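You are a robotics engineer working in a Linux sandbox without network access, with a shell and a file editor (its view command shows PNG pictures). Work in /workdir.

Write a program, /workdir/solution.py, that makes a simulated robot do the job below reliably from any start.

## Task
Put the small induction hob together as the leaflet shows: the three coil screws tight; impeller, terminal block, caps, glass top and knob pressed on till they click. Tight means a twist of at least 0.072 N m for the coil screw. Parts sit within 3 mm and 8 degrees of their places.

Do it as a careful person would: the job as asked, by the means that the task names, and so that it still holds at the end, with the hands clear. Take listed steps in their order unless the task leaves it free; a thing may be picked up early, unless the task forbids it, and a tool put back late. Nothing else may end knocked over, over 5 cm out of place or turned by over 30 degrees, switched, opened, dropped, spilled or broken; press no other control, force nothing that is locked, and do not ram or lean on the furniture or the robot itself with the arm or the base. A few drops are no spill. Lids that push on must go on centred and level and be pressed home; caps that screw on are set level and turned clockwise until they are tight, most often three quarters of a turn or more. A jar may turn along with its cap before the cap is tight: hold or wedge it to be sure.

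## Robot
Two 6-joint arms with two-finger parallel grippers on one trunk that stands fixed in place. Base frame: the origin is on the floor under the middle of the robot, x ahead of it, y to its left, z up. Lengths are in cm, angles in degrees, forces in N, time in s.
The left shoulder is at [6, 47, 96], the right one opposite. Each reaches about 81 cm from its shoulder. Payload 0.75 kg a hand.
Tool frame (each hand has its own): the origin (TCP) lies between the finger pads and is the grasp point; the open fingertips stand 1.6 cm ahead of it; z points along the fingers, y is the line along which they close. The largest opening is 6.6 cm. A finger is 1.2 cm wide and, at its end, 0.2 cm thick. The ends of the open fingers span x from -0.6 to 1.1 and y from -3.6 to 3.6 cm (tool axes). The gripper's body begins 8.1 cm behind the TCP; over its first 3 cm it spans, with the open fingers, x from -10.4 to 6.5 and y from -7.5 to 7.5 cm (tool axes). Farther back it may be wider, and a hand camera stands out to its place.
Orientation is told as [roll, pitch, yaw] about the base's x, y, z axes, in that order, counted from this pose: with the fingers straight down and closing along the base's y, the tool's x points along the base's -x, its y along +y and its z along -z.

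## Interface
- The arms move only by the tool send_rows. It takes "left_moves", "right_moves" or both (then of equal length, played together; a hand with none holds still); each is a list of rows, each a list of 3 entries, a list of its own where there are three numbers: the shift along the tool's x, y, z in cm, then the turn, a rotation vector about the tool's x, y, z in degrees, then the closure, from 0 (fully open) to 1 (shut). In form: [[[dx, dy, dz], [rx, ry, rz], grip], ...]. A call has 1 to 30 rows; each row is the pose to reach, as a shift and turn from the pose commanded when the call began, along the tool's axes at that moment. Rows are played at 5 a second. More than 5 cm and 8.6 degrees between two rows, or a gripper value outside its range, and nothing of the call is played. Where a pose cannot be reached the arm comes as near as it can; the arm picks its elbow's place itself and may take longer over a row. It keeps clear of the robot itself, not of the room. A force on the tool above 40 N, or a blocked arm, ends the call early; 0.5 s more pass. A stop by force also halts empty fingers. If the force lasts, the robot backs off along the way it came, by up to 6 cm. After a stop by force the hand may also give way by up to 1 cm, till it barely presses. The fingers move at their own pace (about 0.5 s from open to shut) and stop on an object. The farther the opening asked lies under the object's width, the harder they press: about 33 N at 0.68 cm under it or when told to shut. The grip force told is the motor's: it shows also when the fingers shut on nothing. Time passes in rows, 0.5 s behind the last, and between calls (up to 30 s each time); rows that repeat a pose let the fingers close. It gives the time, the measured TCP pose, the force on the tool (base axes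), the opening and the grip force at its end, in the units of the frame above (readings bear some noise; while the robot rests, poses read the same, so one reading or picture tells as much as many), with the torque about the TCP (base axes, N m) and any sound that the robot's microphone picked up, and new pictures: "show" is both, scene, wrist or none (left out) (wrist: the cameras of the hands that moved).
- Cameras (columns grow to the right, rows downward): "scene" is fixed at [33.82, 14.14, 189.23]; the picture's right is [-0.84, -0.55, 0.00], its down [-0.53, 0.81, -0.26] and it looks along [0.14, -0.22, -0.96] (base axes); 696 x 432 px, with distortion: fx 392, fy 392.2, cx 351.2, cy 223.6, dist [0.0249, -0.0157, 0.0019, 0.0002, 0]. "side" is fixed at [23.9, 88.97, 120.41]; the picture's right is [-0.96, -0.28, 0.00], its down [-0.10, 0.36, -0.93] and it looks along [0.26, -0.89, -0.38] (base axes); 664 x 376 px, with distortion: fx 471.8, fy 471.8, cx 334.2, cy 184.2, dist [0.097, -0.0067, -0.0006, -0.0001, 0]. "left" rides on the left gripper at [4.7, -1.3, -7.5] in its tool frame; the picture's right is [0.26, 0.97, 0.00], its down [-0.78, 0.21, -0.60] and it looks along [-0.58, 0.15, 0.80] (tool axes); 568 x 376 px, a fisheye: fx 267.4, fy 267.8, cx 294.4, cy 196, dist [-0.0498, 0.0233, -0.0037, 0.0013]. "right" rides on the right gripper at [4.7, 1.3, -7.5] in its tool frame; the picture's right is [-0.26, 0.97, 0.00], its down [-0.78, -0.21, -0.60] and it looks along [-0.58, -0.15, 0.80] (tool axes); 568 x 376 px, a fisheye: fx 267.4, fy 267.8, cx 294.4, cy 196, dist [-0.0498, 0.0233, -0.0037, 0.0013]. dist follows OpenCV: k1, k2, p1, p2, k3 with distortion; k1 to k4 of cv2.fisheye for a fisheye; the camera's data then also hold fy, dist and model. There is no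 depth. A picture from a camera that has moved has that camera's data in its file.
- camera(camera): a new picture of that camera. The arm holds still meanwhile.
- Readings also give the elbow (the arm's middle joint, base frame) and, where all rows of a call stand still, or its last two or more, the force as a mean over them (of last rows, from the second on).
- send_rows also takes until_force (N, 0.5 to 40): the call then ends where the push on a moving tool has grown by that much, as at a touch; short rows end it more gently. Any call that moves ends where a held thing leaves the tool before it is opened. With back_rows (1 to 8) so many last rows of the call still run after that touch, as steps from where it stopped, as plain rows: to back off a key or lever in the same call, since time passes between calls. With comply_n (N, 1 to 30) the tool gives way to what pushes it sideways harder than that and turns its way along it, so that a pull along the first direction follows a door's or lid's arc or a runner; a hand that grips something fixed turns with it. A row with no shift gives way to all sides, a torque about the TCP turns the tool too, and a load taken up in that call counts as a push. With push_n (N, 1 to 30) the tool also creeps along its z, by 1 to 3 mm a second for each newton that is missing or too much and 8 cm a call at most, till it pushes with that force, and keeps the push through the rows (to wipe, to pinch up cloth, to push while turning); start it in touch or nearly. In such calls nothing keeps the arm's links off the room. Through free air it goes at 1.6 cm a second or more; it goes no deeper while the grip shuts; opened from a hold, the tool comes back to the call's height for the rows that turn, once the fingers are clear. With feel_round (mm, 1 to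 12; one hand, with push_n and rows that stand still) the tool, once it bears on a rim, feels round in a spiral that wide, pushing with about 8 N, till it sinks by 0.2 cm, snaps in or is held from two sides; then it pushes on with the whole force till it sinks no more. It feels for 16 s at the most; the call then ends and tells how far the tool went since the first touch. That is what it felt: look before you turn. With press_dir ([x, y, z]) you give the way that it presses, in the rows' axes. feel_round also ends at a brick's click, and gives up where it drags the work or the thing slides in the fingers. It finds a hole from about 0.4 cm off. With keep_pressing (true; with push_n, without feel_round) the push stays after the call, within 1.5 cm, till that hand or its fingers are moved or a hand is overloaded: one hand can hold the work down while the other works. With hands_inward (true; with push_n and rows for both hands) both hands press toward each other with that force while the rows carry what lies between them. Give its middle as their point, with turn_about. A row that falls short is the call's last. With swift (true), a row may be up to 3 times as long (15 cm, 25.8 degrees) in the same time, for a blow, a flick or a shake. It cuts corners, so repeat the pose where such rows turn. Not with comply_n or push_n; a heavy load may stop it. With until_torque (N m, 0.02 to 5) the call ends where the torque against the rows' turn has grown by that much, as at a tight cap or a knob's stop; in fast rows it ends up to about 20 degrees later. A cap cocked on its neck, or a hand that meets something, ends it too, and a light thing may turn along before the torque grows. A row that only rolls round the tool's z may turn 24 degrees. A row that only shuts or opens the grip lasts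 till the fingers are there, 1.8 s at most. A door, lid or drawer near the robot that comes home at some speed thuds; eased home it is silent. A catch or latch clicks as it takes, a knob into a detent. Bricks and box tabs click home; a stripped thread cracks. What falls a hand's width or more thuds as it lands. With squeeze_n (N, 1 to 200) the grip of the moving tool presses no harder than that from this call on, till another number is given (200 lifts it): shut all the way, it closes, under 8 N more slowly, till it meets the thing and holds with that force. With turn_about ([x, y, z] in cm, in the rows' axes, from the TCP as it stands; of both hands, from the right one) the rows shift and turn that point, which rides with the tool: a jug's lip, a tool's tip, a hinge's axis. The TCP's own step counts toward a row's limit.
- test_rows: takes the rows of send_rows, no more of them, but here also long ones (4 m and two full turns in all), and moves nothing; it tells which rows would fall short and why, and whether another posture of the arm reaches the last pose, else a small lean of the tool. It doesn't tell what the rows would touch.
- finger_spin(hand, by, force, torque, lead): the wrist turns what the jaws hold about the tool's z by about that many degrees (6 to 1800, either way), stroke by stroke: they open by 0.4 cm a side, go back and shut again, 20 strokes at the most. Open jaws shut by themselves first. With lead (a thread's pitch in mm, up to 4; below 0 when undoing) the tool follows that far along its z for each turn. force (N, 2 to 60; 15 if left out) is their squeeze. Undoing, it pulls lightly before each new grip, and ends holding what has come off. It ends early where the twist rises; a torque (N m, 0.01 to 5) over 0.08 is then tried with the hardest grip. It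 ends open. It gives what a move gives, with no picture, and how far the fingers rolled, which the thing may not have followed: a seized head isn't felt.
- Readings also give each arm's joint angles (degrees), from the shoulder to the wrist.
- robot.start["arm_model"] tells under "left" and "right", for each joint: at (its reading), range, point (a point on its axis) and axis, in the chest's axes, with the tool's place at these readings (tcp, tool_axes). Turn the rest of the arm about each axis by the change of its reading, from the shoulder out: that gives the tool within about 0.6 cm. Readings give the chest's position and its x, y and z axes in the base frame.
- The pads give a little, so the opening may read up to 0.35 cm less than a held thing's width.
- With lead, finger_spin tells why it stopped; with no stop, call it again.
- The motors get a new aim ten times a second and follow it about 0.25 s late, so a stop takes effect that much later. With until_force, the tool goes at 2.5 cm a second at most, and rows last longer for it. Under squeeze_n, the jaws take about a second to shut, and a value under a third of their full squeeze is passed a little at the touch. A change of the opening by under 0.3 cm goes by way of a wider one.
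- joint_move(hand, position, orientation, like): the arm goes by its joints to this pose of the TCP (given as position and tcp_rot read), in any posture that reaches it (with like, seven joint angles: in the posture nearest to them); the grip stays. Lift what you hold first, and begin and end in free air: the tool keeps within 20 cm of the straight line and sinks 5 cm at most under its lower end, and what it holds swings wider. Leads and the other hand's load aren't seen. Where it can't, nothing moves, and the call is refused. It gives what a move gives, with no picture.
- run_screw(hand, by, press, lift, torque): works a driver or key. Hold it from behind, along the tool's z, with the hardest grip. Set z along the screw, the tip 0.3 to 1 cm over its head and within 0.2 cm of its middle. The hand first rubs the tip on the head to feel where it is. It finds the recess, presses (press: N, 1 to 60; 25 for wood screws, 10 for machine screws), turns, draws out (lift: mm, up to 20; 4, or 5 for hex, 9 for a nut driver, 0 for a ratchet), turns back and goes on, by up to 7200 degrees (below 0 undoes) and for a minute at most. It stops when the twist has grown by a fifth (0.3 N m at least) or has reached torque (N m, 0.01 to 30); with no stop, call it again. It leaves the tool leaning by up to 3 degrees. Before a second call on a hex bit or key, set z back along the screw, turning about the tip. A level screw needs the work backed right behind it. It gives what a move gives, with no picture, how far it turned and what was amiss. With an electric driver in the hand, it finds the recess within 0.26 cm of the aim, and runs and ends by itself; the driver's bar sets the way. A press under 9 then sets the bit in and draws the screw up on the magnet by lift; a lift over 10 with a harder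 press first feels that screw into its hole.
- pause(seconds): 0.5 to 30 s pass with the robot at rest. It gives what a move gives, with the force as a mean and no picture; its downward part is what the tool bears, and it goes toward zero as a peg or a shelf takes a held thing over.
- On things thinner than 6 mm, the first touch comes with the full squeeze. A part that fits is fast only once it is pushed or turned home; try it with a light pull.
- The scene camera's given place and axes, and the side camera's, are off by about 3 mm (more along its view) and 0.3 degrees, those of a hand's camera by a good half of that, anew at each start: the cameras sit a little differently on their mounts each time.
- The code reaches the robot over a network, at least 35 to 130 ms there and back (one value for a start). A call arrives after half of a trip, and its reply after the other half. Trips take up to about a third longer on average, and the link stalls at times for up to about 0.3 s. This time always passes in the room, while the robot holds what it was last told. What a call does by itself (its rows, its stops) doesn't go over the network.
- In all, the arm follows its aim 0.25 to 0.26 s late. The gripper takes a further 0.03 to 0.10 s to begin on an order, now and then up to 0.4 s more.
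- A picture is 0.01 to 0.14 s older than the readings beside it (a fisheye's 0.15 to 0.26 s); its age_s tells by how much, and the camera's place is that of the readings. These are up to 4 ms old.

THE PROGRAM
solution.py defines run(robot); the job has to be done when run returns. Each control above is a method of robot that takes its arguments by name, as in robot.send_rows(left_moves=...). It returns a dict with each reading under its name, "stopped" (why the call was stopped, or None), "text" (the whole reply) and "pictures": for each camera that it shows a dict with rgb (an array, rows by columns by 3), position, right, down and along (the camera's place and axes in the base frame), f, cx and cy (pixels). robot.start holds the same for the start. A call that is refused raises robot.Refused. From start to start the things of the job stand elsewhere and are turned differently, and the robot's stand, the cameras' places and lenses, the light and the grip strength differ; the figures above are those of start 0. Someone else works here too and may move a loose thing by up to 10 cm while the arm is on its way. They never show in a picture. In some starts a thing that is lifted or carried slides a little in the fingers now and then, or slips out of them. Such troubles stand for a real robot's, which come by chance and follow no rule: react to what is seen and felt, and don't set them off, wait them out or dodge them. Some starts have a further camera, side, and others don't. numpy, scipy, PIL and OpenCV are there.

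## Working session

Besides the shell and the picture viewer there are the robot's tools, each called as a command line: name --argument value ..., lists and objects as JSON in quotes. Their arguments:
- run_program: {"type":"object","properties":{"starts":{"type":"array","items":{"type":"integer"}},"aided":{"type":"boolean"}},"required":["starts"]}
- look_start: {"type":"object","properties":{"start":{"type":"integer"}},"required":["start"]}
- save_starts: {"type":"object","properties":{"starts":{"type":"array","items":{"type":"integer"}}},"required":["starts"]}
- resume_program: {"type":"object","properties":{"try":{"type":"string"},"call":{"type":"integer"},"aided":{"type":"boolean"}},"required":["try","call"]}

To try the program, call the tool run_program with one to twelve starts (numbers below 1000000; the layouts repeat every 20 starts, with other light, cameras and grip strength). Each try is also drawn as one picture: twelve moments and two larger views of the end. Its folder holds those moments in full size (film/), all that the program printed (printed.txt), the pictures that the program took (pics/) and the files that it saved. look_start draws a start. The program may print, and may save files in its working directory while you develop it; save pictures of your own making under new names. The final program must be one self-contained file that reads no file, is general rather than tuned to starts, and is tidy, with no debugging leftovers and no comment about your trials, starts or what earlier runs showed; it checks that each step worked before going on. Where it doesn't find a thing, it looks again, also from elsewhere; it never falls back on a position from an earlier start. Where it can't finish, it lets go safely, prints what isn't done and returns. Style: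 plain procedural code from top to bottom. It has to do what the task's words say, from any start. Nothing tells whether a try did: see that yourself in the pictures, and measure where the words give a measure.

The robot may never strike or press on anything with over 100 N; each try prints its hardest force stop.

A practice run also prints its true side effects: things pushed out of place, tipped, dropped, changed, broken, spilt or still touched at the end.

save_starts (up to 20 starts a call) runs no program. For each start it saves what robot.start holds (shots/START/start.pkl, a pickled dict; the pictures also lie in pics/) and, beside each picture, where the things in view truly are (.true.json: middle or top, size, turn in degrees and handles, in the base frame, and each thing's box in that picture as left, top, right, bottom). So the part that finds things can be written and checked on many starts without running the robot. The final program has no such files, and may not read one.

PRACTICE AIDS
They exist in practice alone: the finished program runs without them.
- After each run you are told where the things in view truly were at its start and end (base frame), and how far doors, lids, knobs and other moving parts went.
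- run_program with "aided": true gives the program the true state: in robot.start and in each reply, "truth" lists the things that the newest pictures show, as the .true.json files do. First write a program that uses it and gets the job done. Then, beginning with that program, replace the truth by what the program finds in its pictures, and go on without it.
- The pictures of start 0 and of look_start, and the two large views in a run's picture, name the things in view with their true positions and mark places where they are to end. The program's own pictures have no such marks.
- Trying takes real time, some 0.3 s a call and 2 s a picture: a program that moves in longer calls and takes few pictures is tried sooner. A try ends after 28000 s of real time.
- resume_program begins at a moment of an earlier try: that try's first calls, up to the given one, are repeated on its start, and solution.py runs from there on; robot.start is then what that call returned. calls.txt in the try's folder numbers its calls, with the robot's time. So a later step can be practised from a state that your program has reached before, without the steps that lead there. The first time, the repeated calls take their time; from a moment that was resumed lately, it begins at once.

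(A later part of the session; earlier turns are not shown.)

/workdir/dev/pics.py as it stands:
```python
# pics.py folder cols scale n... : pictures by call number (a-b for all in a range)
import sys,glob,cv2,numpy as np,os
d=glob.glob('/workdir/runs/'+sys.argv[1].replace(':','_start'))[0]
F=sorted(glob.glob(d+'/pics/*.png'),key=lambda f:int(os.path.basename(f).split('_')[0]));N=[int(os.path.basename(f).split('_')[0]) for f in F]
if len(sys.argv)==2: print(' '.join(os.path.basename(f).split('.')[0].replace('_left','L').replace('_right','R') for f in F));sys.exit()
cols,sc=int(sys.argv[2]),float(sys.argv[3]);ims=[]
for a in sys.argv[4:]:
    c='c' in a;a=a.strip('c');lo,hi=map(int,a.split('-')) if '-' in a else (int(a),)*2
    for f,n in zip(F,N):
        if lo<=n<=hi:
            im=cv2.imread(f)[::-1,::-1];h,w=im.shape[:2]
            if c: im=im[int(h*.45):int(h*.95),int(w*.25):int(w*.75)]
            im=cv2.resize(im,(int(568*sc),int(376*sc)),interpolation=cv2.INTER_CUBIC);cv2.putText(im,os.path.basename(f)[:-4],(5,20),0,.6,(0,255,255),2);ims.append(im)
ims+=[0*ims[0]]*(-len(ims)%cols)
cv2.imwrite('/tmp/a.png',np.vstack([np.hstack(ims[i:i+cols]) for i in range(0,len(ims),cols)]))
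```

```bash
cd /workdir && cat src/d_vision.py | sed -n 1,281p; cat dev/x9.py; wc -l dev/*
```

```text
# ----------------------------------------------------------------------------
# Pictures: cameras, edges, and fitting shapes to them
# ----------------------------------------------------------------------------

# Sections of a finger in the tool's frame: z, least and most x, least and most y beyond the opening.
FINGER = np.array([[1.58, -0.36, 0.83, 0, 0.28], [-3.0, -2.05, 1.87, 0.4, 2.15], [-3.6, -2.3, 2.0, 0.5, 2.6],
                   [-4.5, -2.65, 2.7, 0.55, 2.7], [-5.3, -2.9, 2.7, 0.55, 2.7], [-6.0, -3.0, 2.0, 0.55, 2.7]])

# How far each error of an arm may lie off: its joints, its stand, the camera's place and turn.
ERROR_SPREAD = np.array([0.7, 0.6, 0.5, 2.3, 1.7, 2.6, 0.5, 0.3, 0.25] + [0.17] * 3 + [0.2] * 3)

# How far a thing may lie off, in shift and turn: one that stands on the board, and one that has fallen half off its slats.
FLAT = np.array([0.3, 0.3, 0.02, 0.01, 0.01, 3])
ASKEW = np.array([0.3, 0.3, 0.3, 4, 4, 3])


def finger_sections(gap, heights):
    """Corner points of both fingers, by side, height and corner."""
    bounds = [np.interp(-heights, -FINGER[:, 0], column) for column in FINGER.T[1:]]
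    corners = np.array([[x, gap / 2 + y, heights] for x in bounds[:2] for y in bounds[2:]]).transpose(2, 0, 1)
    return np.array([corners, corners * (1, -1, 1)])


def given_pose(picture):
    pose = shift(*picture["position"])
    pose[:3, :3] = Rotation.from_matrix(np.transpose([picture[key] for key in ("right", "down", "along")])).as_matrix()
    return pose


def place_view(view):
    """Set a hand camera's pose by its arm's readings and errors."""
    errors = view.arm.errors
    view.tool.pose = true_pose(view.arm, view.q)
    view.pose = view.tool.pose @ shift(*errors[9:12]) @ view.arm.mount @ turn(*errors[12:])


def project(view, points):
    lens, k = view.lens, view.lens["dist"]
    x, y, z = np.moveaxis(carry(inv(view.pose), points), -1, 0)
    if lens["model"] == "fisheye":
        radius = np.hypot(x, y) + 1e-9
        angle = np.arctan2(radius, z)
        scale = angle * np.polyval([*k[::-1], 1], angle * angle) / radius
        u, v = x * scale, y * scale
    else:
        x, y = x / z, y / z
        square = x * x + y * y
        scale = np.polyval([k[4], k[1], k[0], 1], np.minimum(square, 2))
        u = x * scale + 2 * k[2] * x * y + k[3] * (square + 2 * x * x)
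        v = y * scale + 2 * k[3] * x * y + k[2] * (square + 2 * y * y)
    return np.stack([lens["f"] * u + lens["cx"], lens["fy"] * v + lens["cy"]], -1)


def sample(image, pixels, method=cv2.INTER_LINEAR):
    return cv2.remap(image, pixels.astype(np.float32), None, method)


def mask_view(view):
    """Mark the pixels that show neither the picture's rim nor the fingers."""
    rows, columns = np.indices(view.image.shape[:2])
    free = np.ones(rows.shape, np.uint8)
    if view.arm:
        free[np.hypot(columns - view.lens["cx"], rows - view.lens["cy"]) > 1.02 * view.lens["f"]] = 0
        for finger in project(view, carry(view.tool.pose, finger_sections(view.gap + 0.2, np.linspace(1.8, -8, 21)))):
            for pair in zip(finger, finger[1:]):
                cv2.fillConvexPoly(free, cv2.convexHull(np.vstack(pair).round().astype(np.int32)), 0)
    view.free = cv2.erode(free, np.ones((5, 5)), borderValue=0).astype(np.float32)


def view_of(picture, arm=None):
    image = cv2.GaussianBlur(np.asarray(picture["rgb"], np.float32) / 128, (0, 0), 0.6)
    view = SimpleNamespace(lens=picture, image=image, arm=arm, pose=given_pose(picture))
    if arm:
        view.q, view.gap, view.tool = arm.q, arm.gap, SimpleNamespace()
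        place_view(view)
    mask_view(view)
    return view


def slopes_of(view):
    return cv2.Scharr(view.image, -1, 1, 0, scale=1 / 32), cv2.Scharr(view.image, -1, 0, 1, scale=1 / 32)


def ridges_of(view):
    """The picture's edges: their doubled direction, as two numbers whose size is about 1 on a clear edge."""
    a, b = slopes_of(view)
    ridges = [layer @ np.ones(3, np.float32) for layer in (a * a - b * b, 2 * a * b)]
    weight = view.free / (cv2.dilate(cv2.magnitude(*ridges), np.ones((3, 3))) + 0.025 ** 2)
    return cv2.merge([layer * weight for layer in ridges])


def look(arm=None):
    """A new picture from a hand's camera or, with no arm, from the scene camera."""
    if arm:
        return view_of(stay(arm, show="wrist")["pictures"][arm.name], arm)
    return view_of(link.robot.camera(camera="scene")["pictures"]["scene"])


def sighting(view, thing, others=()):
    """A view, a thing, and those of its edges that the view should show."""
    eye = carry(inv(thing.pose), view.pose[:3, 3])
    edges = edges_of(thing.shape, eye)
    edges = edges[sample(view.free, project(view, carry(thing.pose, edges[None, :, :3])))[0] > 0.9]
    edges = edges[~hidden_by(thing.shape, edges[:, :3], eye, -0.03)]
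    for other in others:
        if other is not thing:
            to_other = inv(other.pose) @ thing.pose
            edges = edges[~hidden_by(other.shape, carry(to_other, edges[:, :3]), carry(to_other, eye), -0.03)]
    return view, thing, edges


def finger_sighting(view):
    """The edges of the open fingers, which tell how the camera sits on the hand."""
    edges = []
    for side in (1, -1):
        inner = view.gap / 2 + 0.105
        for start, end, count in (((0.76, inner + 0.03, 1.87), (1.825, inner + 1.86, -3.03), 25),
                                  ((-0.29, inner, 1.87), (-1.205, inner, -3.03), 25),
                                  ((-0.1, inner, 1.87), (0.76, inner, 1.87), 7)):
            start, end = np.array([start, end]) * (1, side, 1)
            edges += [[*(start + share * (end - start)), *(end - start) / count] for share in np.linspace(0.04, 0.8, count)]
    return view, view.tool, np.array(edges)


def edge_motion(view, thing, edges):
    """For each edge point: its pixel, how that moves per nudge of the thing, the way across the edge, and a weight."""
    points = edges[:, None, :3]
    pixels = project(view, carry(thing.pose, points + 1e-3 * np.eye(4, 3)))
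    per_shift = (pixels[:, :3] - pixels[:, 3:]) * 1e3
    along = np.einsum("nij,ni->nj", per_shift, edges[:, 3:])
    length = norm(along, axis=1) + 1e-9
    per_turn = np.radians(np.cross(points, per_shift.swapaxes(1, 2))).swapaxes(1, 2)
    return pixels[:, 3], np.hstack([per_shift, per_turn]), along[:, ::-1] * (1, -1) / length[:, None], np.minimum(length / 4, 1)


def edge_offsets(view, thing, edges, width):
    """For each edge point: pixels moved per nudge of the thing, pixels to the picture's edge, support, weight."""
    pixels, per_nudge, across, weight = edge_motion(view, thing, edges)
    steps = np.arange(-round(2.5 * width + 1), round(2.5 * width + 1) + 0.1, 0.5)
    line = pixels[:, None] + steps[:, None] * across[:, None]
    by_column, by_row = (sample(slope, line, cv2.INTER_CUBIC) for slope in slopes_of(view))
    a, b = across.T[:, :, None, None]
    strength = ((by_column * a + by_row * b) ** 2).sum(-1)
    clean = np.maximum(strength - 3 * ((by_row * a - by_column * b) ** 2).sum(-1), 0)
    if thing is not getattr(view, "tool", None):
        clean *= sample(view.free, line)
    before, here, after, clean = strength[:, :-2], strength[:, 1:-1], strength[:, 2:], clean[:, 1:-1]
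    peak = (here > before) & (here >= after)
    place = steps[1:-1] + peak * 0.25 * (before - after) / np.minimum(before + after - 2 * here, -1e-12)
    share = peak * clean / (clean + 0.025 ** 2) * np.exp(-0.5 * (place / width) ** 2)
    support = np.minimum(share.sum(1), 1)
    share *= np.sqrt(clean)
    offset = (share * place).sum(1) / (share.sum(1) + 1e-12)
    return np.einsum("nij,nj->ni", per_nudge, across), offset, support, weight


def support_of(sightings):
    """The share of the expected edges that the pictures do show."""
    found = expected = 0.0
    for view, thing, edges in sightings:
        if len(edges):
            _, _, support, weight = edge_offsets(view, thing, edges, 1.2)
            found, expected = found + support @ weight, expected + weight.sum()
    return found / (expected + 1)


def rough_guess(sightings, nudges, stiffness):
    """The numbers that lay the edges best onto the pictures, by random trials that close in on the best ones."""
    terms, normal, total = [], 0.0, 1e-9
    for entry, per_number in zip(sightings, nudges.swapaxes(0, 1)):
        pixels, per_nudge, across, weight = edge_motion(*entry)
        kept = np.diff(np.cumsum(weight).astype(int), prepend=-1) > 0
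        motion = np.einsum("ki,nij->knj", per_number, per_nudge[kept]).reshape(len(stiffness), -1)
        terms.append((ridges_of(entry[0]), pixels[kept], motion, polar(1, 2 * bearing(across[kept].T)).T.ravel()))
        normal, total = normal + motion @ motion.T, total + kept.sum()
    chance = np.random.default_rng(0)
    best = np.zeros((20, len(stiffness)))
    for blur in (1e3, 3, 2, 1.2, 0.7):
        scatter = chance.multivariate_normal(0 * stiffness, inv(np.diag(stiffness) / 2 + normal / total / blur ** 2), (60, 20))
        guesses = np.vstack([best[:1], *(best + scatter)])
        merit = -0.5 * guesses ** 2 @ stiffness
        for ridges, pixels, motion, ways in terms:
            found = sample(ridges, pixels + (guesses @ motion).reshape(len(guesses), -1, 2))
            merit += found.reshape(len(guesses), -1) @ ways
        best = guesses[np.argsort(-merit)[:20]]
    return best[0]


def adjust(sightings, arrange, spread, widths=(1.5, 1.2, 1, 1), start=None):
    """Find the numbers, each near zero by its spread, for which arrange() lays the edges onto the pictures."""
    sightings = [entry for entry in sightings if len(entry[2])]
    stiffness = np.asarray(spread, float) ** -2
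    numbers = 0 * stiffness if start is None else start
    trials = []
    for change in 1e-4 * np.eye(len(numbers) + 1, len(numbers)):
        arrange(numbers + change)
        trials.append([inv(view.pose) @ thing.pose for view, thing, _ in sightings])
    trials = np.reshape(trials, (len(trials), -1, 4, 4))
    nudges = 1e4 * (inv(trials[-1]) @ trials[:-1])[..., [0, 1, 2, 2, 0, 1], [3, 3, 3, 1, 2, 0]]
    nudges[..., 3:] = np.degrees(nudges[..., 3:])
    if start is None:
        numbers = rough_guess(sightings, nudges, stiffness)
        arrange(numbers)
    for width in widths:
        normal, pull = np.diag(stiffness), -numbers * stiffness
        for i, entry in enumerate(sightings):
            per_nudge, offset, support, weight = edge_offsets(*entry, width)
            per_number = per_nudge @ nudges[:, i].T
            weight = weight * support / (support + 0.3) / (0.5 + width) ** 2
            normal += per_number.T @ (per_number * weight[:, None])
            pull += per_number.T @ (offset * weight)
        numbers += np.linalg.solve(normal, pull)
        arrange(numbers)
    return numbers


def refit(thing, views, spread, others=()):
    """Correct a thing's pose by the pictures; gives the support for it."""
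    start = thing.pose

    def arrange(numbers):
        thing.pose = start @ nudge(numbers)

    sightings = [sighting(view, thing, others) for view in views]
    adjust(sightings, arrange, spread)
    return support_of(sightings)


def grid_of(corner, counts, cell):
    """Points of a level grid."""
    return np.dstack([*np.indices(counts), np.zeros(counts)]) * cell + corner


def plan_view(views, grid, z):
    """What the views show at a level: edges (their doubled direction, as two numbers) and colour."""
    points = cv2.resize(grid, None, fx=0.25, fy=0.25) + (0, 0, z)
    fine = np.dstack(np.indices(grid.shape[:2])[::-1]).astype(np.float32) / 4 - 0.375
    total, weights, ones = np.zeros((5, *grid.shape[:2]), np.float32), 1e-3, np.ones(3, np.float32)
    for view in views:
        steepness = (view.pose[2, 3] - z) / norm(points - view.pose[:3, 3], axis=-1)
        pixels, weight = (cv2.remap(layer.astype(np.float32), fine, None, cv2.INTER_LINEAR, borderMode=cv2.BORDER_REPLICATE)
                          for layer in (project(view, points), steepness ** 4))
        weight *= sample(view.free, pixels)
        colour = sample(view.image, pixels)
        smooth = cv2.GaussianBlur(colour, (0, 0), 0.7) / 32
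        a, b = cv2.Scharr(smooth, -1, 0, 1), cv2.Scharr(smooth, -1, 1, 0)
        edge = np.array([(a * a - b * b) @ ones, (2 * a * b) @ ones])
        total[:2] += edge * (weight / (cv2.magnitude(*edge) + 0.08 ** 2))
        total[2:] += weight * cv2.split(colour)
        weights = weights + weight
    return total / weights


def match(shape, views, middle, reach, yaws, cell):
    """Score a level shape by its top edges at every cell within reach of the middle, for each yaw."""
    above = np.array([0.0, 0.0, 1e3])
    edges = edges_of([solid._replace(use=solid.use.replace("s", "")) for solid in shape], above)
    edges = edges[~hidden_by(shape, edges[:, :3], above, -0.03)]
    lengths = np.cumsum(norm(edges[:, 3:], axis=1))
    edges = edges[np.searchsorted(lengths, np.arange(0, lengths[-1], max(cell, lengths[-1] / 250)))]
    rim = int(norm(edges[:, :2], axis=1).max() / cell) + 2
    nx, ny = (np.ones(2) * reach / cell).astype(int)
    half = np.array([nx, ny]) + rim
    grid = grid_of((*(middle[:2] - half * cell), 0), 2 * half + 1, cell)
    levels = (edges[:, 2] / cell).round().astype(int)
    plans = {level: plan_view(views, grid, middle[2] + level * cell) for level in set(levels)}
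    scores = np.zeros((len(yaws), 2 * nx + 1, 2 * ny + 1), np.float32)
    for score, yaw in zip(scores, yaws):
        corners = (carry(turn(z=yaw), edges[:, :3])[:, :2] / cell).round().astype(int) + rim
        for (i, j), level, (a, b) in zip(corners, levels, polar(-1, 2 * (bearing(edges[:, 3:].T) + yaw)).T.tolist()):
            window = plans[level][:, i:i + 2 * nx + 1, j:j + 2 * ny + 1]
            score += a * window[0] + b * window[1]
    return scores / len(edges), grid[rim:-rim, rim:-rim] + (0, 0, middle[2])


def best_match(shape, views, middle, reach, yaws, cell):
    scores, places = match(shape, views, middle, reach, yaws, cell)
    k, i, j = np.unravel_index(scores.argmax(), scores.shape)
    return scores[k, i, j], shift(*places[i, j]) @ turn(z=yaws[k])


RESUME=None
def main():
    for i,t in enumerate(list_tasks()):
        if not persevere(*t): return
        keep(f't{i+1}')
    print('DONE')
    107 dev/b_old.py
     93 dev/ba.py
     14 dev/baf.py
     20 dev/baf2.py
      3 dev/cal17.pkl
      7 dev/calls.py
      0 dev/cals0.pkl
      0 dev/cals1.pkl
      3 dev/cals10.pkl
      0 dev/cals18.pkl
     36 dev/cam.py
      0 dev/data
     17 dev/drv.py
     19 dev/e1.py
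      7 dev/e10.py
     20 dev/e2.py
     32 dev/e3.py
     13 dev/e4.py
      9 dev/e5.py
     11 dev/e6.py
     17 dev/e7.py
     10 dev/e8.py
     18 dev/e9.py
     47 dev/fing.py
     12 dev/g17.py
     57 dev/geo.py
     14 dev/holds.py
     10 dev/joints.py
     26 dev/kba.py
     38 dev/kba2.py
     19 dev/kin.py
     39 dev/lib.py
      0 dev/masks.pkl
     28 dev/mem.py
     15 dev/mont.py
     32 dev/names.py
     16 dev/orth.py
     15 dev/pics.py
     40 dev/plansim.py
     17 dev/plot.py
     18 dev/screws.py
     48 dev/shapefit.py
     33 dev/show.py
     13 dev/slides.py
     46 dev/spy.py
     16 dev/stats.py
     25 dev/sum.py
     13 dev/t1.py
     16 dev/t2.py
     25 dev/t3.py
     20 dev/t4.py
     17 dev/t_cal.py
     21 dev/t_cal2.py
     19 dev/t_driver.py
     13 dev/t_find.py
     25 dev/t_lid.py
     11 dev/t_plan.py
     10 dev/t_plan2.py
     17 dev/t_plan3.py
     25 dev/t_rim.py
      7 dev/t_shape.py
      5 dev/t_shape2.py
      8 dev/t_shape3.py
     12 dev/t_shape4.py
     19 dev/t_true.py
     16 dev/tau.py
      6 dev/tr.py
      6 dev/trd.py
     43 dev/x0.py
     72 dev/x1.py
     22 dev/x10.py
     15 dev/x11.py
     31 dev/x12.py
     25 dev/x2.py
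     24 dev/x3.py
     18 dev/x4.py
      5 dev/x5.py
     16 dev/x6.py
     18 dev/x7.py
     18 dev/x8.py
      6 dev/x9.py
   1704 totalwc: dev/data: Is a directory
```

View /workdir/runs/067_start70/film.png

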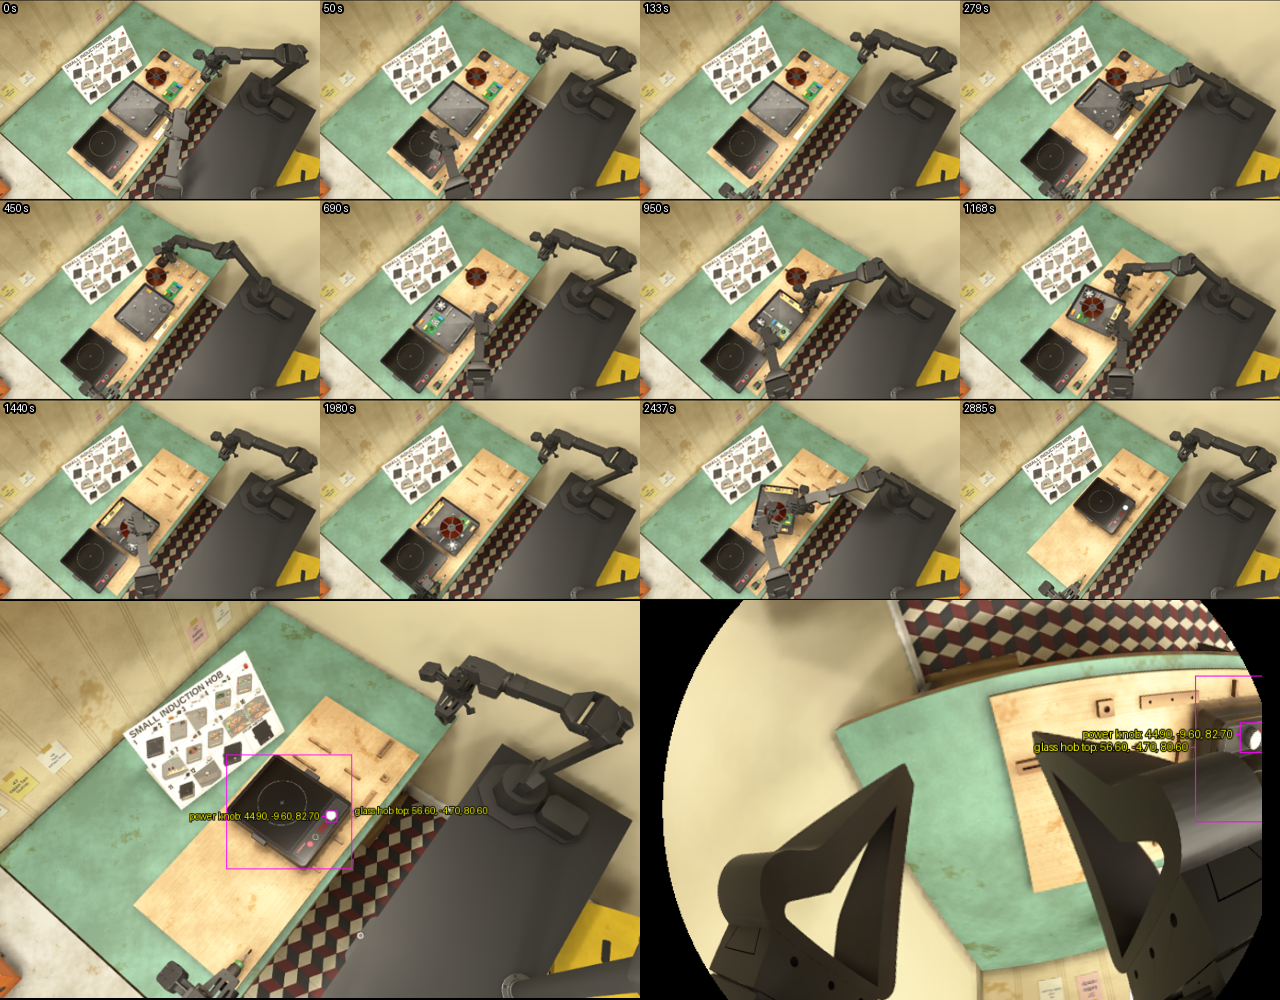

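```bash
cd /workdir && cat dev/spy.py dev/x12.py dev/lib.py; python dev/pics.py 067:65 | tr ' ' '\n' | awk '{printf "%s ", $0}' | cut -c1-3000; echo; sed -n 1195,1262p runs/067_start65/calls.txt | cut -c1-260; cat src/g_slide.py | sed -n 1,110p
```

```text
import pickle,time
np.set_printoptions(suppress=True,linewidth=200,precision=2)
LOG=[];TAG=['']
def stash(rgb,c):
    f=open('rgb.bin','ab');o=f.tell();b=cv2.imencode('.png',np.asarray(rgb,np.uint8),[cv2.IMWRITE_PNG_COMPRESSION,1])[1].tobytes();f.write(b);f.close();return (os.path.abspath('rgb.bin'),o,len(b))
class Spy:
    def __init__(s,r): s.r=r;s.start=r.start;s.Refused=r.Refused;s.last=r.start;s.note('start',{},r.start)
    def note(s,n,kw,r):
        if 'time' in r: s.last=r
        d={k:v for k,v in {**s.last,**r}.items() if k!='pictures'};d['pictures']={c:{**p,'rgb':stash(p['rgb'],c)} for c,p in (r.get('pictures') or {}).items()};d['tag']=TAG[0];d['call']=n;d['kw']={k:v for k,v in kw.items() if 'moves' not in k}
        d['aim']={h:a.aim.copy() for h,a in arms.items() if hasattr(a,'aim')};d['cmd']={h:a.command for h,a in arms.items()};LOG.append(d)
        x=' | '.join(l for l in r['text'].split('\n') if not any(l.startswith(k) for k in ('time','left_','right_','chest','left joints allow','right joints allow','stops so far')))
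        if x and n not in('camera','start'): note('>>',x[:300])
        return r
    def __getattr__(s,n): return lambda **kw:s.note(n,kw,getattr(s.r,n)(**kw))
def say(a,t=''): print(len(LOG)-1,t,'t',link.time,'tip',carry(a.pose,FINGERTIP),'miss',miss(a,aimed(a)),'F',a.force,'gap',a.gap,a.grip_force)
import os,traceback,sys,types
_m=sys.modules['kit']=types.ModuleType('kit');_m.Solid=Solid;Solid.__module__='kit'
def keep(name):
    n=len(LOG)-1+BASECALL[0];pickle.dump((n,arms,vars(bench)),open(f'state_{name}.pkl','wb'));note('STATE',name,time.strftime('%H:%M:%S'),'cpu',round(time.process_time()))
BASECALL=[0]
def recall(path):
    _recall(path);link.catches=bench.catches
    for a in arms.values(): vars(a).setdefault("held",None)
    for t in bench.things:
        if t is not bench.base: t.shape=KINDS[t.name].shape
def _recall(path):
    n,a,b=pickle.load(open(path,'rb'));arms.update(a);vars(bench).update(b);BASECALL[0]=n
_look=look;VIEWS=[]
def look(arm=None):
    v=_look(arm);VIEWS.append(dict(i=len(LOG)-1,t=link.time,hand=arm and arm.name,errors={h:a.errors for h,a in arms.items()},mounts={h:a.mount for h,a in arms.items()},board=bench.board and bench.board.pose,things=[(t.name,t.pose) for t in bench.things],solids=bench.base and list(bench.base.shape)));return v
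def note(*words): print(round(link.time), f"c{len(LOG)-1+BASECALL[0]} v{len(VIEWS) - 1}", *[' '.join(str(round(w,2) if isinstance(w,float) else w).split()) for w in words], file=open("notes.txt", "a"))
def mark(): VIEWS[-1]['after']=[(t.name,t.pose) for t in bench.things];VIEWS[-1]['held']={h:a.held for h,a in arms.items()}
def which(robot):
    if isinstance(RESUME,str): return RESUME
    def off(p):
        a=pickle.load(open(p,'rb'))[1];return sum(norm(forward(x,x.q)[:3,3]-robot.start[h+'_position']) for h,x in a.items())
    return min(RESUME,key=off)
def run(robot):
    spy=Spy(robot);link.robot=spy
    try:
        if RESUME: recall(which(robot));take_readings(robot.start)
        else: connect(spy)
        main()
    except Setback as e: print('SETBACK',e);note(traceback.format_exc())
    finally: pickle.dump(LOG,open('log.pkl','wb'));pickle.dump(VIEWS,open('views.pkl','wb'))
RESUME=None
START=int(os.getcwd().split('start')[-1])
DROPS={47:{'coil':.35},48:{'coil':.65},49:{'coil':1.,'aside':.5},50:{'power module':.8},51:{'drive':1.},52:{'key strip':.6,'back':.7},53:{'fan frame':.9},54:{'glass':0}}.get(START,{})
def spill(key,arm,goal):
    if key in DROPS:
        s=DROPS.pop(key);go(arm,aloft(arm,aimed(arm)))
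        w=way_between(arm,aimed(arm),aloft(arm,goal),.5);go(arm,w[int(s*(len(w)-1))])
        note('TEST DROP',key,six_of(arm.pose@arm.held))
        try: set_gap([arm],arm.gap+1.2);stay(arm,4)
        except Setback: pass
        set_gap([arm],0);raise Setback('test drop')
_set_in,_drive,_set_down,_carry=set_in,drive_screw,set_down,carry_glass
def set_in(arm,part,seat,how): spill(part.name,arm,bench.base.pose@seat@inv(arm.held));_set_in(arm,part,seat,how)
def drive_screw(arm,place):
    if place==STEPS[18][1]: spill('drive',arm,shift(*carry(bench.base.pose,place)-working_point(arm,arm.pose))@arm.pose)
    _drive(arm,place)
def set_down(arm,place):
    if arm.cargo is bench.driver: spill('back' if place is bench.driver_home else 'aside',arm,place@inv(arm.held))
    _set_down(arm,place)
def carry_glass(holds,goal):
    if 'glass' in DROPS:
        DROPS.pop('glass');_carry(holds,felt_pose(holds));a=arms['left'];note('TEST DROP glass')
        try: set_gap([a],6.4);stay(a,4)
        except Setback: pass
        set_gap([a],0);raise Setback('test drop')
    _carry(holds,goal)
def main():
    for i,t in enumerate(list_tasks()):
        if not persevere(*t): return persevere('x',withdraw)
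        keep(f't{i+1}')
    print('DONE')
# loads the program's sources for offline work
import sys,glob,pickle,time
sys.path.insert(0,'/workdir/dev')
from plot import save,plot
for _f in sorted(glob.glob('/workdir/src/*.py'),key=lambda f:f.replace('b_','b1')): exec(compile(open(_f).read(),_f,'exec'))
np.set_printoptions(suppress=True,linewidth=200,precision=2)
def bgr(v,gain=1.4): return (255*(np.asarray(v.lens['rgb'])[...,::-1]/255)**(1/gain)).astype(np.uint8)
def overlay(v,ss,scale=2,mask=True):
    im=cv2.resize(bgr(v),None,fx=scale,fy=scale,interpolation=cv2.INTER_CUBIC)
    if mask: cv2.drawContours(im,[c*scale for c in cv2.findContours(v.free.astype(np.uint8),cv2.RETR_LIST,1)[0]],-1,(255,255,0),1)
    for s in ss:
        if len(s[2]):
            sup=edge_offsets(*s,1.2)[2]
            for u,k in zip(project(v,carry(s[1].pose,s[2][:,:3])),sup): cv2.circle(im,tuple(((u+.5)*scale-.5).round().astype(int)),1,(0,255,0) if k>.4 else (255,0,255),-1)
    return im[::-1,::-1].copy() if v.arm else im
def load(run):
    L=pickle.load(open(glob.glob(f'/workdir/runs/{run}')[0]+'/log.pkl','rb'))
    connect(SimpleNamespace(start=L[0]));return L
def view_at(L,i):
    d=L[i];take_readings(d);c=list(d['pictures'])[0];p=d['pictures'][c]
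    if isinstance(p['rgb'],tuple): p={**p,'rgb':cv2.imdecode(np.fromfile(p['rgb'][0],np.uint8,p['rgb'][2],offset=p['rgb'][1]),1)}
    return view_of(p,arms.get(c))
TRUE=[('board',BOARD,55.77,-1.5,0),('base',BASE,59,-1.5,0),('glass',GLASS,59.2,27.5,0),('coil',COIL,64.3,-25.5,1),('module',MODULE,49.8,-23.5,1),('strip',STRIP,39.8,-1.5,1),('fan',FAN_FRAME,69.8,-41.5,0),('impeller',IMPELLER,60.3,-41.5,0),('terminal',TERMINAL,46.8,-34,0),('baffle',BAFFLE,46.8,-41.5,0),('holder',HOLDER,52.8,-43.5,0),('sensor',SENSOR,40.8,-32.5,.1),('knob',KNOB,40.8,-39,0)]+[('spring',SPRING,52.8,y,0) for y in(-34.5,-39)]+[('screw',SCREW,40.8,y,0) for y in(-17.5,-21.5,-25.5)]+[('cap',CAP,39.8,y,0) for y in(15,19.4,23.8,28.2)]
def true_things(): return [SimpleNamespace(name=n,shape=s,pose=shift(x,y,75.2+z)) for n,s,x,y,z in TRUE]
def sub(f,a,b):
    f='/workdir/src/'+f if '/' not in f else f
    s=open(f).read();assert a in s,(f,a);open(f,'w').write(s.replace(a,b))
def found(st='18'):
    L=load('016_start'+st);E,T=pickle.load(open(f'/workdir/dev/data/found{st}.pkl','rb'))
    D=shift(59,-1.5,75.2)@inv(T[1][1])
    bench.things=[thing_at(KINDS[n].shape,shift(*(D@p)[:3,3]),n) for n,p in T];bench.glass,bench.base=bench.things[:2];bench.home=bench.base.pose
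    bench.board=thing_at(BOARD,shift(55.77,-1.5,75.2));bench.rests=[thing_at(KINDS[t.name].rest,t.pose) for t in bench.things if KINDS[t.name].rest]
import types
_m=sys.modules['kit']=types.ModuleType('kit');_m.Solid=Solid;Solid.__module__='kit'
def state(run,name):
    load('016_start1');n,a,b=pickle.load(open(folder(run)+f'/state_{name}.pkl','rb'));arms.update(a);vars(bench).update(b);return n
def folder(run): return sorted(glob.glob('/workdir/runs/'+run.replace(':','_start')+'*'))[0]
def between(f,a,b,new):
    f='/workdir/src/'+f;s=open(f).read();i=s.index(a);j=s.index(b,i) if b else len(s);open(f,'w').write(s[:i]+new+s[j:])
000_scene 000L 000R 000_side 006_scene 008L 011L 013L 016L 018L 021L 023L 026L 028L 032L 035L 037L 041R 044R 046R 049R 051R 054R 056R 059R 061R 065R 068R 070R 074L 093L 094R 118L 119R 136L 137R 162R 176R 178R 198L 199R 225L 226R 245R 261R 263R 282R 285R 298R 300R 320R 323R 336R 338R 353R 368R 370R 387R 391L 392R 409L 411R 436L 449L 451L 469L 471L 482L 484L 501L 514L 516L 534L 535R 558L 559R 579L 590L 592L 612L 625L 627L 644L 645R 661R 673L 675L 677L 679L 681L 684L 687R 689R 691R 693R 695R 697R 700L 702L 705L 707L 709L 711L 714R 716R 718R 720R 722R 724R 728L 730L 732L 734L 736L 738L 741R 743R 745R 747R 749R 751R 764L 766L 768L 770L 772L 774L 777R 779R 781R 783R 785R 787R 791L 793L 795L 797L 799L 801L 804R 806R 808R 810R 812R 814R 817R 838L 840L 842L 844L 846L 848L 851R 853R 855R 857R 859R 861R 864R 883L 885L 887L 889L 891L 893L 896R 898R 900R 902R 904R 906R 909R 929L 931L 933L 935L 937L 939L 942R 944R 946R 948R 950R 952R 955R 974L 976L 978L 980L 982L 984L 987R 989R 991R 993R 995R 997R 1000R 1020L 1022L 1024L 1026L 1028L 1030L 1033R 1035R 1037R 1039R 1041R 1043R 1046R 1059R 1061R 1077R 1079R 1091R 1093R 1111R 1113R 1127R 1129R 1160R 1162R 1180R 1182L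 1183R 1198R 1212R 1214R 1233R 1235R 1259L 1261L 1263L 1265L 1267L 1269L 1273R 1275R 1277R 1279R 1281R 1283R 1285L 1286R 1300R 1312L 1314L 1316L 1318L 1320L 1322L 1325R 1328R 1330R 1332R 1334R 1336R 1339L 1341L 1343L 1345L 1347L 1349L 1352R 1354R 1356R 1358R 1360R 1362R 1365L 1367L 1369L 1371L 1374L 1376L 1379R 1381R 1383R 1385R 1387R 1389R 1401L 1403L 1405L 1407L 1409L 1411L 1414R 1416R 1418R 1420R 1422R 1424R 1428L 1430L 1432L 1434L 1436L 1438L 1441R 1443R 1445R 1447R 1449R 1451R 1454L 1456L 1458L 1460L 1462L 1464L 1467R 1469R 1471R 1473R 1475R 1477R 1490L 1492L 1494L 1496L 1498L 1500L 1503R 1505R 1507R 1509R 1511R 1513R 1516L 1518L 1520L 1522L 1524L 1526L 1529R 1531R 1533R 1535R 1537R 1539R 1543L 1545L 1547L 1549L 1551L 1553L 1556R 1558R 1560R 1562R 1564R 1566R 1578L 1580L 1582L 1584L 1586L 1588L 1591R 1593R 1595R 1597R 1599R 1601R 1605L 1607L 1609L 1611L 1613L 1615L 1618R 1620R 1622R 1624R 1626R 1628R 1631L 1633L 1635L 1637L 1639L 1641L 1644R 1646R 1648R 1650R 1652R 1654R 1667L 1669L 1671L 1673L 1675L 1677L 1680R 1682R 1684R 1686R 1688R 1690R 1693L 1695L 1697L 1699L 1701L 1703L 1706R 1708R 1710R 1712R 1714R 1716R 1719L 1721L 1723L 1725L 1727L 1729L 1732R 1735R 1737R 1739R 1741R 1743R 1755L 1757L 1759L 1761L 1763L 1765L 1768R 1770R 1772R 1774R 1776R 1778R 1781L 1783L 1785L 1787L 1789L 1791L 1794R 1796R 1798R 1800R 1802R 1804R 1808L 1810L 1812L 1814L 1816L 1818L 1821R 1823R 1825R 1827R 1829R 1831R 

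1195 1956.9 s send_rows
1196 1959.5 s send_rows
1197 1960.3 s send_rows
1198 1962.7 s send_rows
1199 1963.5 s send_rows
1200 1965.7 s send_rows
1201 1966.5 s send_rows
1202 1968.9 s send_rows
1203 1969.7 s send_rows
1204 1972.1 s send_rows
1205 1972.9 s send_rows
1206 1974.9 s send_rows
1207 1975.7 s send_rows
1208 1979.6 s send_rows
1209 1982.5 s send_rows
1210 1983.2 s send_rows
1211 1985.7 s send_rows
1212 1986.4 s send_rows
1213 1988.7 s send_rows
1214 1989.5 s send_rows
1215 1991.9 s send_rows
1216 1992.7 s send_rows
1217 1995.1 s send_rows
1218 1995.9 s send_rows
1219 1997.9 s send_rows
1220 1998.7 s send_rows
1221 2017.4 s send_rows
1222 2018.2 s send_rows
1223 2019.0 s send_rows
1224 2020.4 s send_rows
1225 2022.5 s send_rows
1226 2023.3 s send_rows
1227 2024.5 s send_rows
1228 2025.7 s send_rows
1229 2026.9 s send_rows
1230 2027.7 s send_rows
1231 2029.3 s send_rows
1232 2030.1 s send_rows
1233 2030.9 s send_rows
1234 2032.5 s send_rows
1235 2036.5 s send_rows
1236 2040.2 s send_rows
1237 2041.0 s send_rows
1238 2041.9 s send_rows
1239 2043.2 s send_rows
1240 2044.0 s send_rows
1241 2045.6 s send_rows
1242 2046.4 s send_rows
1243 2047.6 s send_rows
1244 2048.4 s send_rows
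1245 2050.0 s send_rows
1246 2051.6 s send_rows
1247 2055.4 s send_rows
1248 2058.0 s send_rows
1249 2058.8 s send_rows
1250 2061.2 s send_rows
1251 2062.0 s send_rows
1252 2064.2 s send_rows
1253 2065.0 s send_rows
1254 2067.5 s send_rows
1255 2068.2 s send_rows
1256 2070.7 s send_rows
1257 2071.4 s send_rows
1258 2073.5 s send_rows
1259 2074.3 s send_rows
1260 2078.1 s send_rows
1261 2080.7 s send_rows
1262 2081.5 s send_rows
# ----------------------------------------------------------------------------
# Getting about, and sliding the base and the glass over the board
# ----------------------------------------------------------------------------

def aloft(arm, pose):
    """The pose, raised so that the hand and what it holds are clear of everything on the board."""
    lowest = tip_of(pose)[2] if arm.held is None else min(tip_of(pose)[2], (pose @ arm.held)[2, 3] + 1)
    return shift(z=max(level() + 11.5 - lowest, 0)) @ pose


def travel(goals):
    """Take one hand or both up, across and down to their goals; a hand without a goal first gets out of the way."""
    for hand, arm in arms.items():
        if hand not in goals and norm(miss(arm, rest_pose(arm))) > 3:
            go_through({hand: [aloft(arm, aimed(arm)), rest_pose(arm)]}, 4)
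    if goals:
        go_through({hand: [aloft(arms[hand], aimed(arms[hand])), aloft(arms[hand], goal), goal] for hand, goal in goals.items()})


def on_board(pose):
    return shift(*pose[:2, 3], level()) @ turn(z=yaw_of(pose))


def is_near(pose, goal, distance):
    return norm((goal - pose)[:2, 3]) < distance and abs(wrap(yaw_of(goal) - yaw_of(pose))) < 4.3 * distance


def track(poses):
    """Closely spaced poses on the board that lead through the given ones."""
    path = [on_board(poses[0])]
    for start, goal in zip(poses, poses[1:]):
        way, angle = (goal - start)[:2, 3], wrap(yaw_of(goal) - yaw_of(start))
        count = int(round(max(norm(way) / 0.8, abs(angle) / 3)))
        path += [on_board(shift(*way * i / count) @ start @ turn(z=angle * i / count)) for i in range(1, count + 1)]


def wall_holds():
    """Tool poses in the base's frame that pinch the top of its wall."""
    holds = []
    for side in range(4):
        depth, half = (WALL.y, WALL.x) if side % 2 else (WALL.x, WALL.y)
        for along, facing, lean, cant in itertools.product(np.linspace(2.1 - half, half - 2.1, 11), (90, -90), (0, 15, 30, 40), (0, 12, -12, 20, -20)):
            holds.append(turn(z=90 * side) @ shift(depth, along, WALL.top - 0.5) @ turn(y=cant) @ hand_at((0, 0, -0.45), facing, lean))
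    return np.array(holds)


def stroke_costs(arm, holds, path, gap):
    """For each hold (rows), the worst strain from the path's start up to each of its poses (columns)."""
    costs = strain(arm, path @ holds[:, None]) + (np.array([tilt_of(hold @ DOWN) for hold in holds])[:, None] / 25) ** 2
    usable = np.flatnonzero(costs[:, 0] < np.inf)
    costs[usable[clearance(path[0] @ holds[usable], gap, bench.things + bench.rests) < 0.1]] = np.inf
    return np.maximum.accumulate(costs, axis=1)


def plan_stroke(path):
    """Holds for both hands that take the base far along a path with little strain, if possible to where it stands firm,
    and the number of poses that they cover."""
    holds = wall_holds()
    costs = [stroke_costs(arm, holds, path, 1.8) for arm in arms.values()]
    left, right = (np.argsort(cost[:, 0])[:600] for cost in costs)
    bodies, tips = (holds @ (-2, 0, -10, 1))[:, :3], tip_of(holds)
    apart = cdist(tips[left], tips[right])
    spans = np.where((cdist(bodies[left], bodies[right]) > 22) & (apart > 15), 40 / (apart + 1), np.inf)
    gains = 0.5 * np.arange(len(path)) + np.r_[30 * stands_firm(path[:-1]) * (np.arange(len(path) - 1) > 2), 36]
    strokes = []
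    for end in range(1, len(path)):
        pairs = costs[0][left, end, None] + costs[1][right, end] + spans
        strokes.append((pairs.min() - gains[end], *np.unravel_index(pairs.argmin(), pairs.shape), end + 1))
    cost, i, j, count = min(strokes)
    if cost == np.inf:
        raise Setback("there is no hold on the base")
    return {"left": holds[left[i]], "right": holds[right[j]]}, count


def sliding_loads(tips, start, goal, friction):
    """Forces at one or two fingertips that slide a thing on four feet from one pose toward another."""
    feet = polar(16, np.arange(45, 360, 90)).T @ np.eye(2, 3)
    pulls = carry(goal, feet) - carry(start, feet)
    pulls *= friction / 4 / (norm(pulls, axis=1, keepdims=True) + 1e-9)
    moment = np.cross(carry(start, feet) - tips.mean(0), pulls).sum(0) * (0, 0, 1)
    levers = tips - tips.mean(0)
    return pulls.sum(0) / len(tips) + np.cross(moment, levers) / ((levers ** 2).sum() + 1e-9)


def felt_pose(holds):
    """Where the hands have the thing that they hold."""
    poses = [arms[hand].pose @ inv(hold) for hand, hold in holds.items()]
    tips, points = tip_of(np.array([arms[hand].pose for hand in holds])), tip_of(np.array(list(holds.values())))
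    yaw = bearing(tips[1] - tips[0]) - bearing(points[1] - points[0]) if len(holds) > 1 else yaw_of(poses[0])
    return shift(*tips.mean(0)) @ turn(z=yaw) @ shift(*-points.mean(0))


def take_hold(thing, holds, opening, width):
    """Look where a large thing stands and grip it; gives the holds as they came out."""
    hands = [arms[hand] for hand in holds]
    for arm in hands:
        arm.grip = closure(opening)
    travel({hand: shift(z=4) @ thing.pose @ hold for hand, hold in holds.items()})
    confirm(thing, [look(arm) for arm in hands])
    go_through({hand: [thing.pose @ hold @ shift(z=-2.8)] for hand, hold in holds.items()})
    for arm in hands:
        learn_lead(arm)
    go_through({hand: [thing.pose @ hold @ shift(z=z) for z in (-2.6, 0)] for hand, hold in holds.items()}, 0.8)
    for arm in hands:
        goal = aimed(arm)
        if miss(arm, goal)[2] > 0.3:
            learn_lead(arm)
            creep(arm, goal)
        if miss(arm, goal)[2] > 0.55:
```

```bash
cd /workdir && python dev/pics.py 067:65 3 0.9 1198c 1212c 1214c 1233c 1235c 1283 1286 1281 1269; sed -n 110,216p src/g_slide.py; grep -h -B3 -A14 "DOUBT" runs/066_*/notes.txt runs/059_*/notes.txt | cut -c1-170 | grep -A14 -B3 "DOUBT" | head -120
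```

```text
        if miss(arm, goal)[2] > 0.55:
            raise Setback(f"the fingers landed on the {thing.name}")
    set_gap(hands, 0)
    if max(abs(arm.gap - width) for arm in hands) > 0.3 + 0.03 * width:
        raise Setback(f"the fingers missed the {thing.name}")
    return {arm.name: inv(on_board(thing.pose)) @ arm.pose for arm in hands}


def let_go(hands, opening):
    """Stop pushing, open the fingers where they are, and lift them clear."""
    relax(hands)
    set_gap(hands, opening)
    for arm in hands:
        arm.held, arm.load = None, np.zeros(3)
        creep(arm, shift(z=0.8) @ aimed(arm))
    go_through({arm.name: [shift(z=2.7) @ aimed(arm)] for arm in hands}, 1.2)


def slide(thing, holds, path, friction):
    """Slide a held thing along a path, pulling and twisting the harder the more it trails."""
    hands = [arms[hand] for hand in holds]
    extra, twist = np.zeros((len(hands), 3)), 0.0
    for poses in np.array_split(path[1:], np.ceil((len(path) - 1) / 3)):
        loads = sliding_loads(tip_of(np.array([arm.pose for arm in hands])), thing.pose, poses[-1], friction) + extra
        for arm, load in zip(hands, loads):
            arm.load = np.r_[load[:2], -2.5 * (thing is bench.base)]
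        follow({hand: poses @ shift(*tip_of(hold)) @ turn(z=twist) @ shift(*-tip_of(hold)) @ hold for hand, hold in holds.items()})
        thing.pose = on_board(felt_pose(holds))
        lags = -np.array([miss(arm, aimed(arm)) for arm in hands])
        note("slide", six_of(thing.pose)[[0, 1, 5]], six_of(poses[-1])[[0, 1, 5]], lags.ravel(), loads[:, :2].ravel(), twist)
        if norm(lags, axis=1).max() > 3.5:
            raise Setback(f"the {thing.name} does not slide")
        extra = np.clip(extra + lags, -5, 5)
        if len(hands) == 1:
            twist = np.clip(twist + 0.6 * wrap(yaw_of(poses[-1]) - yaw_of(thing.pose)), -8, 8)


def base_path(start, goal):
    """Straight to the goal or, to turn, by way of the turning place, with the feet kept on the board where there is room."""
    if abs(wrap(yaw_of(goal) - yaw_of(start))) < 8:
        return track([start, goal])
    middle = turning_place()
    path = track([start, *[shift(*middle) @ turn(z=yaw_of(pose)) for pose in (start, goal)], goal])
    inward = max((polar(0.25, angle) for angle in range(0, 360, 10)), key=lambda way: inside_board(middle + (*way, 0)))
    room = np.cumprod([room_for(BASE_PLAN, shift(*inward * i) @ path, lying_about()) > 1 for i in range(1, 10)], axis=0).sum(0)
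    room[[0, -1]] = 0
    numbers = np.arange(len(path))
    return np.array([shift(*inward * (room + abs(numbers - i)).min()) @ path[i] for i in numbers])


def move_base(station):
    """Bring the base to a station, stroke by stroke."""
    base = bench.base
    for _ in range(12):
        if is_near(base.pose, station, 0.7):
            return
        path = base_path(base.pose, station)
        holds, count = plan_stroke(path)
        slide(base, take_hold(base, holds, 1.8, 0.5), path[:count], 8.5)
        let_go(arms.values(), 1.8)
    raise Setback("the base does not get to its station")


def handle_holds(sides=(1, -1)):
    """Tool poses in the glass's frame that span a handle."""
    return np.array([hand_at((HANDLE_X, side * 13.3 + np.sign(facing) * 0.9 * np.tan(np.radians(lean)), 0.85), facing, lean)
                     for side in sides for facing in (90, -90) for lean in range(0, 40, 5)])


def move_glass(goal, will_do):
    """Slide the glass toward a place on the board by one of its handles, till it has a pose that will do."""
    glass, holds = bench.glass, handle_holds()
    for _ in range(5):
        if will_do(on_board(glass.pose)):
            return
        path = np.array([*track([glass.pose, goal]), *[on_board(goal)] * 4])
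        costs = np.array([stroke_costs(arm, holds, path, 6.3) for arm in arms.values()])
        count = (costs < np.inf).any((0, 1)).sum()
        if count < 2:
            break
        hand, i = np.unravel_index(costs[..., count - 1].argmin(), costs.shape[:2])
        arm = list(arms.values())[hand]
        slide(glass, take_hold(glass, {arm.name: holds[i]}, 6.3, 4.95), path[:count], 2)
        let_go([arm], 6.3)
    raise Setback("the glass does not get to its place")


def put_glass_aside():
    """Slide the glass to its end of the board, as far as the board bears it well."""
    side = np.sign((inv(bench.board.pose) @ bench.glass.pose)[1, 3])
    yaw = 180 * round(yaw_of(inv(bench.board.pose) @ bench.glass.pose) / 180)
    goals = bench.board.pose @ pose_grid(np.arange(-3.5, 3.6, 0.5), side * np.arange(28, 38.6, 0.5), [yaw])
    room = room_for(GLASS[:3], goals, [thing for thing in lying_about() if thing is not bench.glass])
    goal = goals[(10 * np.minimum(room, 1) + 0.2 * np.minimum(room, 4) - inside_board(goals[:, :3, 3])).argmax()]
    move_glass(goal, lambda pose: is_near(pose, goal, 1.2))


def confirm(thing, views, doubt=0.3):
    """Correct a thing's pose by close pictures."""
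    before = thing.pose
    thing.pose = on_board(thing.pose)
    support = refit(thing, views, (doubt, doubt, 0.06, 0.12, 0.12, 4 * doubt), bench.things)
    note("confirm", thing.name, round(support, 2), six_of(inv(on_board(before)) @ thing.pose))
    if support < 0.35:
        raise Setback(f"the {thing.name} is not where it was")


1005 c701 v89 confirm base 0.79 [-0.22 0.08 0.1 0.06 -0.02 -0.49]
1005 c701 v89 refit coil 0.81 [ 0.13 0.05 0.3 2.16 0.7 -0.51]
1005 c701 v89 sits 0.91 [ 0.13 0.05 0.3 2.16 0.7 -0.51]
1005 c701 v89 DOUBT
1009 c703 v90 refit coil 0.8 [ 0.02 0.06 -0.01 0. 0. 0.08]
1015 c710 v90 at grasp [-0. 0.1 -0.04] [-8.1 -6.4 1.1]
1017 c711 v90 soft 2.99 6.5
1018 c712 v90 closed [ 0.02 0.07 -0.17] 2.97
1024 c716 v91 in hand 0.76 [-0.11 -0.02 0.15 0.1 -0.53 0.49] [0.76 0.64]
1024 c716 v91 confirm base 0.9 [ 0.14 0.05 0.04 0.04 -0.04 0.31]
1026 c718 v92 in hand 0.77 [-0.01 -0.01 0.02 0.16 -0.02 0.03] [0.77 0.65]
1026 c718 v92 confirm base 0.85 [ 0.03 -0.06 0.07 0.08 -0.06 0.29]
1026 c718 v92 room [0.4] 0.8623448152479727 0.0
1034 c728 v92 lowered 4.88 [ 0.06 -0.01 0.23] [0.3 1.3 3.7]
1038 c729 v92 seated [ 0.14 -0.16 -0.02]
1043 c734 v93 confirm base 0.8 [-0.15 0.01 0.17 0.05 -0.04 -0.52]
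1043 c734 v93 refit coil 0.78 [-0.14 -0.07 0.11 0.15 -0.37 0.58]
1043 c734 v93 sits 0.88 [-0.14 -0.07 0.11 0.15 -0.37 0.58]
--
1582 c1107 v148 confirm base 0.72 [-0.07 0.01 -0.01 -0.03 0.14 -0.24]
1582 c1107 v148 refit coil 0.78 [-0.09 -0.04 0.26 -1.72 0.58 0.38]
1582 c1107 v148 sits 0.88 [-0.09 -0.04 0.26 -1.72 0.58 0.38]
1582 c1107 v148 DOUBT
1586 c1109 v149 refit coil 0.78 [ 0. -0.01 -0. 0. 0. 0.06]
1591 c1115 v149 at grasp [0.07 0.05 0.05] [-3.7 -4.3 0.9]
1594 c1116 v149 soft 3.0 6.6
1595 c1117 v149 closed [-0.04 0.03 0.01] 2.97
1601 c1121 v150 in hand 0.77 [-0.03 -0.01 0.05 0.04 -0.66 -0.26] [0.77 0.64]
1601 c1121 v150 confirm base 0.89 [ 0.08 -0.02 -0.03 -0.03 0.08 0.19]
1603 c1123 v151 in hand 0.77 [-0. -0. 0. 0. -0.06 0. ] [0.77 0.65]
1603 c1123 v151 confirm base 0.88 [ 0.02 -0.02 -0.03 -0.06 0.15 0.08]
1603 c1123 v151 room [0.4] 0.9709268076503315 0.0
1613 c1134 v151 lowered 4.06 [ 0.06 -0.01 0.42] [-5.1 -5.4 5.6]
1619 c1142 v151 lowered 4.79 [0.02 0.01 0.4 ] [-6.4 -5.7 6.2]
1623 c1143 v151 seated [-0.09 0.11 0.39]
1631 c1152 v151 lowered 5.44 [ 0.1 -0.11 0.16] [-5.2 -4.8 6.4]
1635 c1153 v151 seated [-0.02 -0.2 0.04]
```

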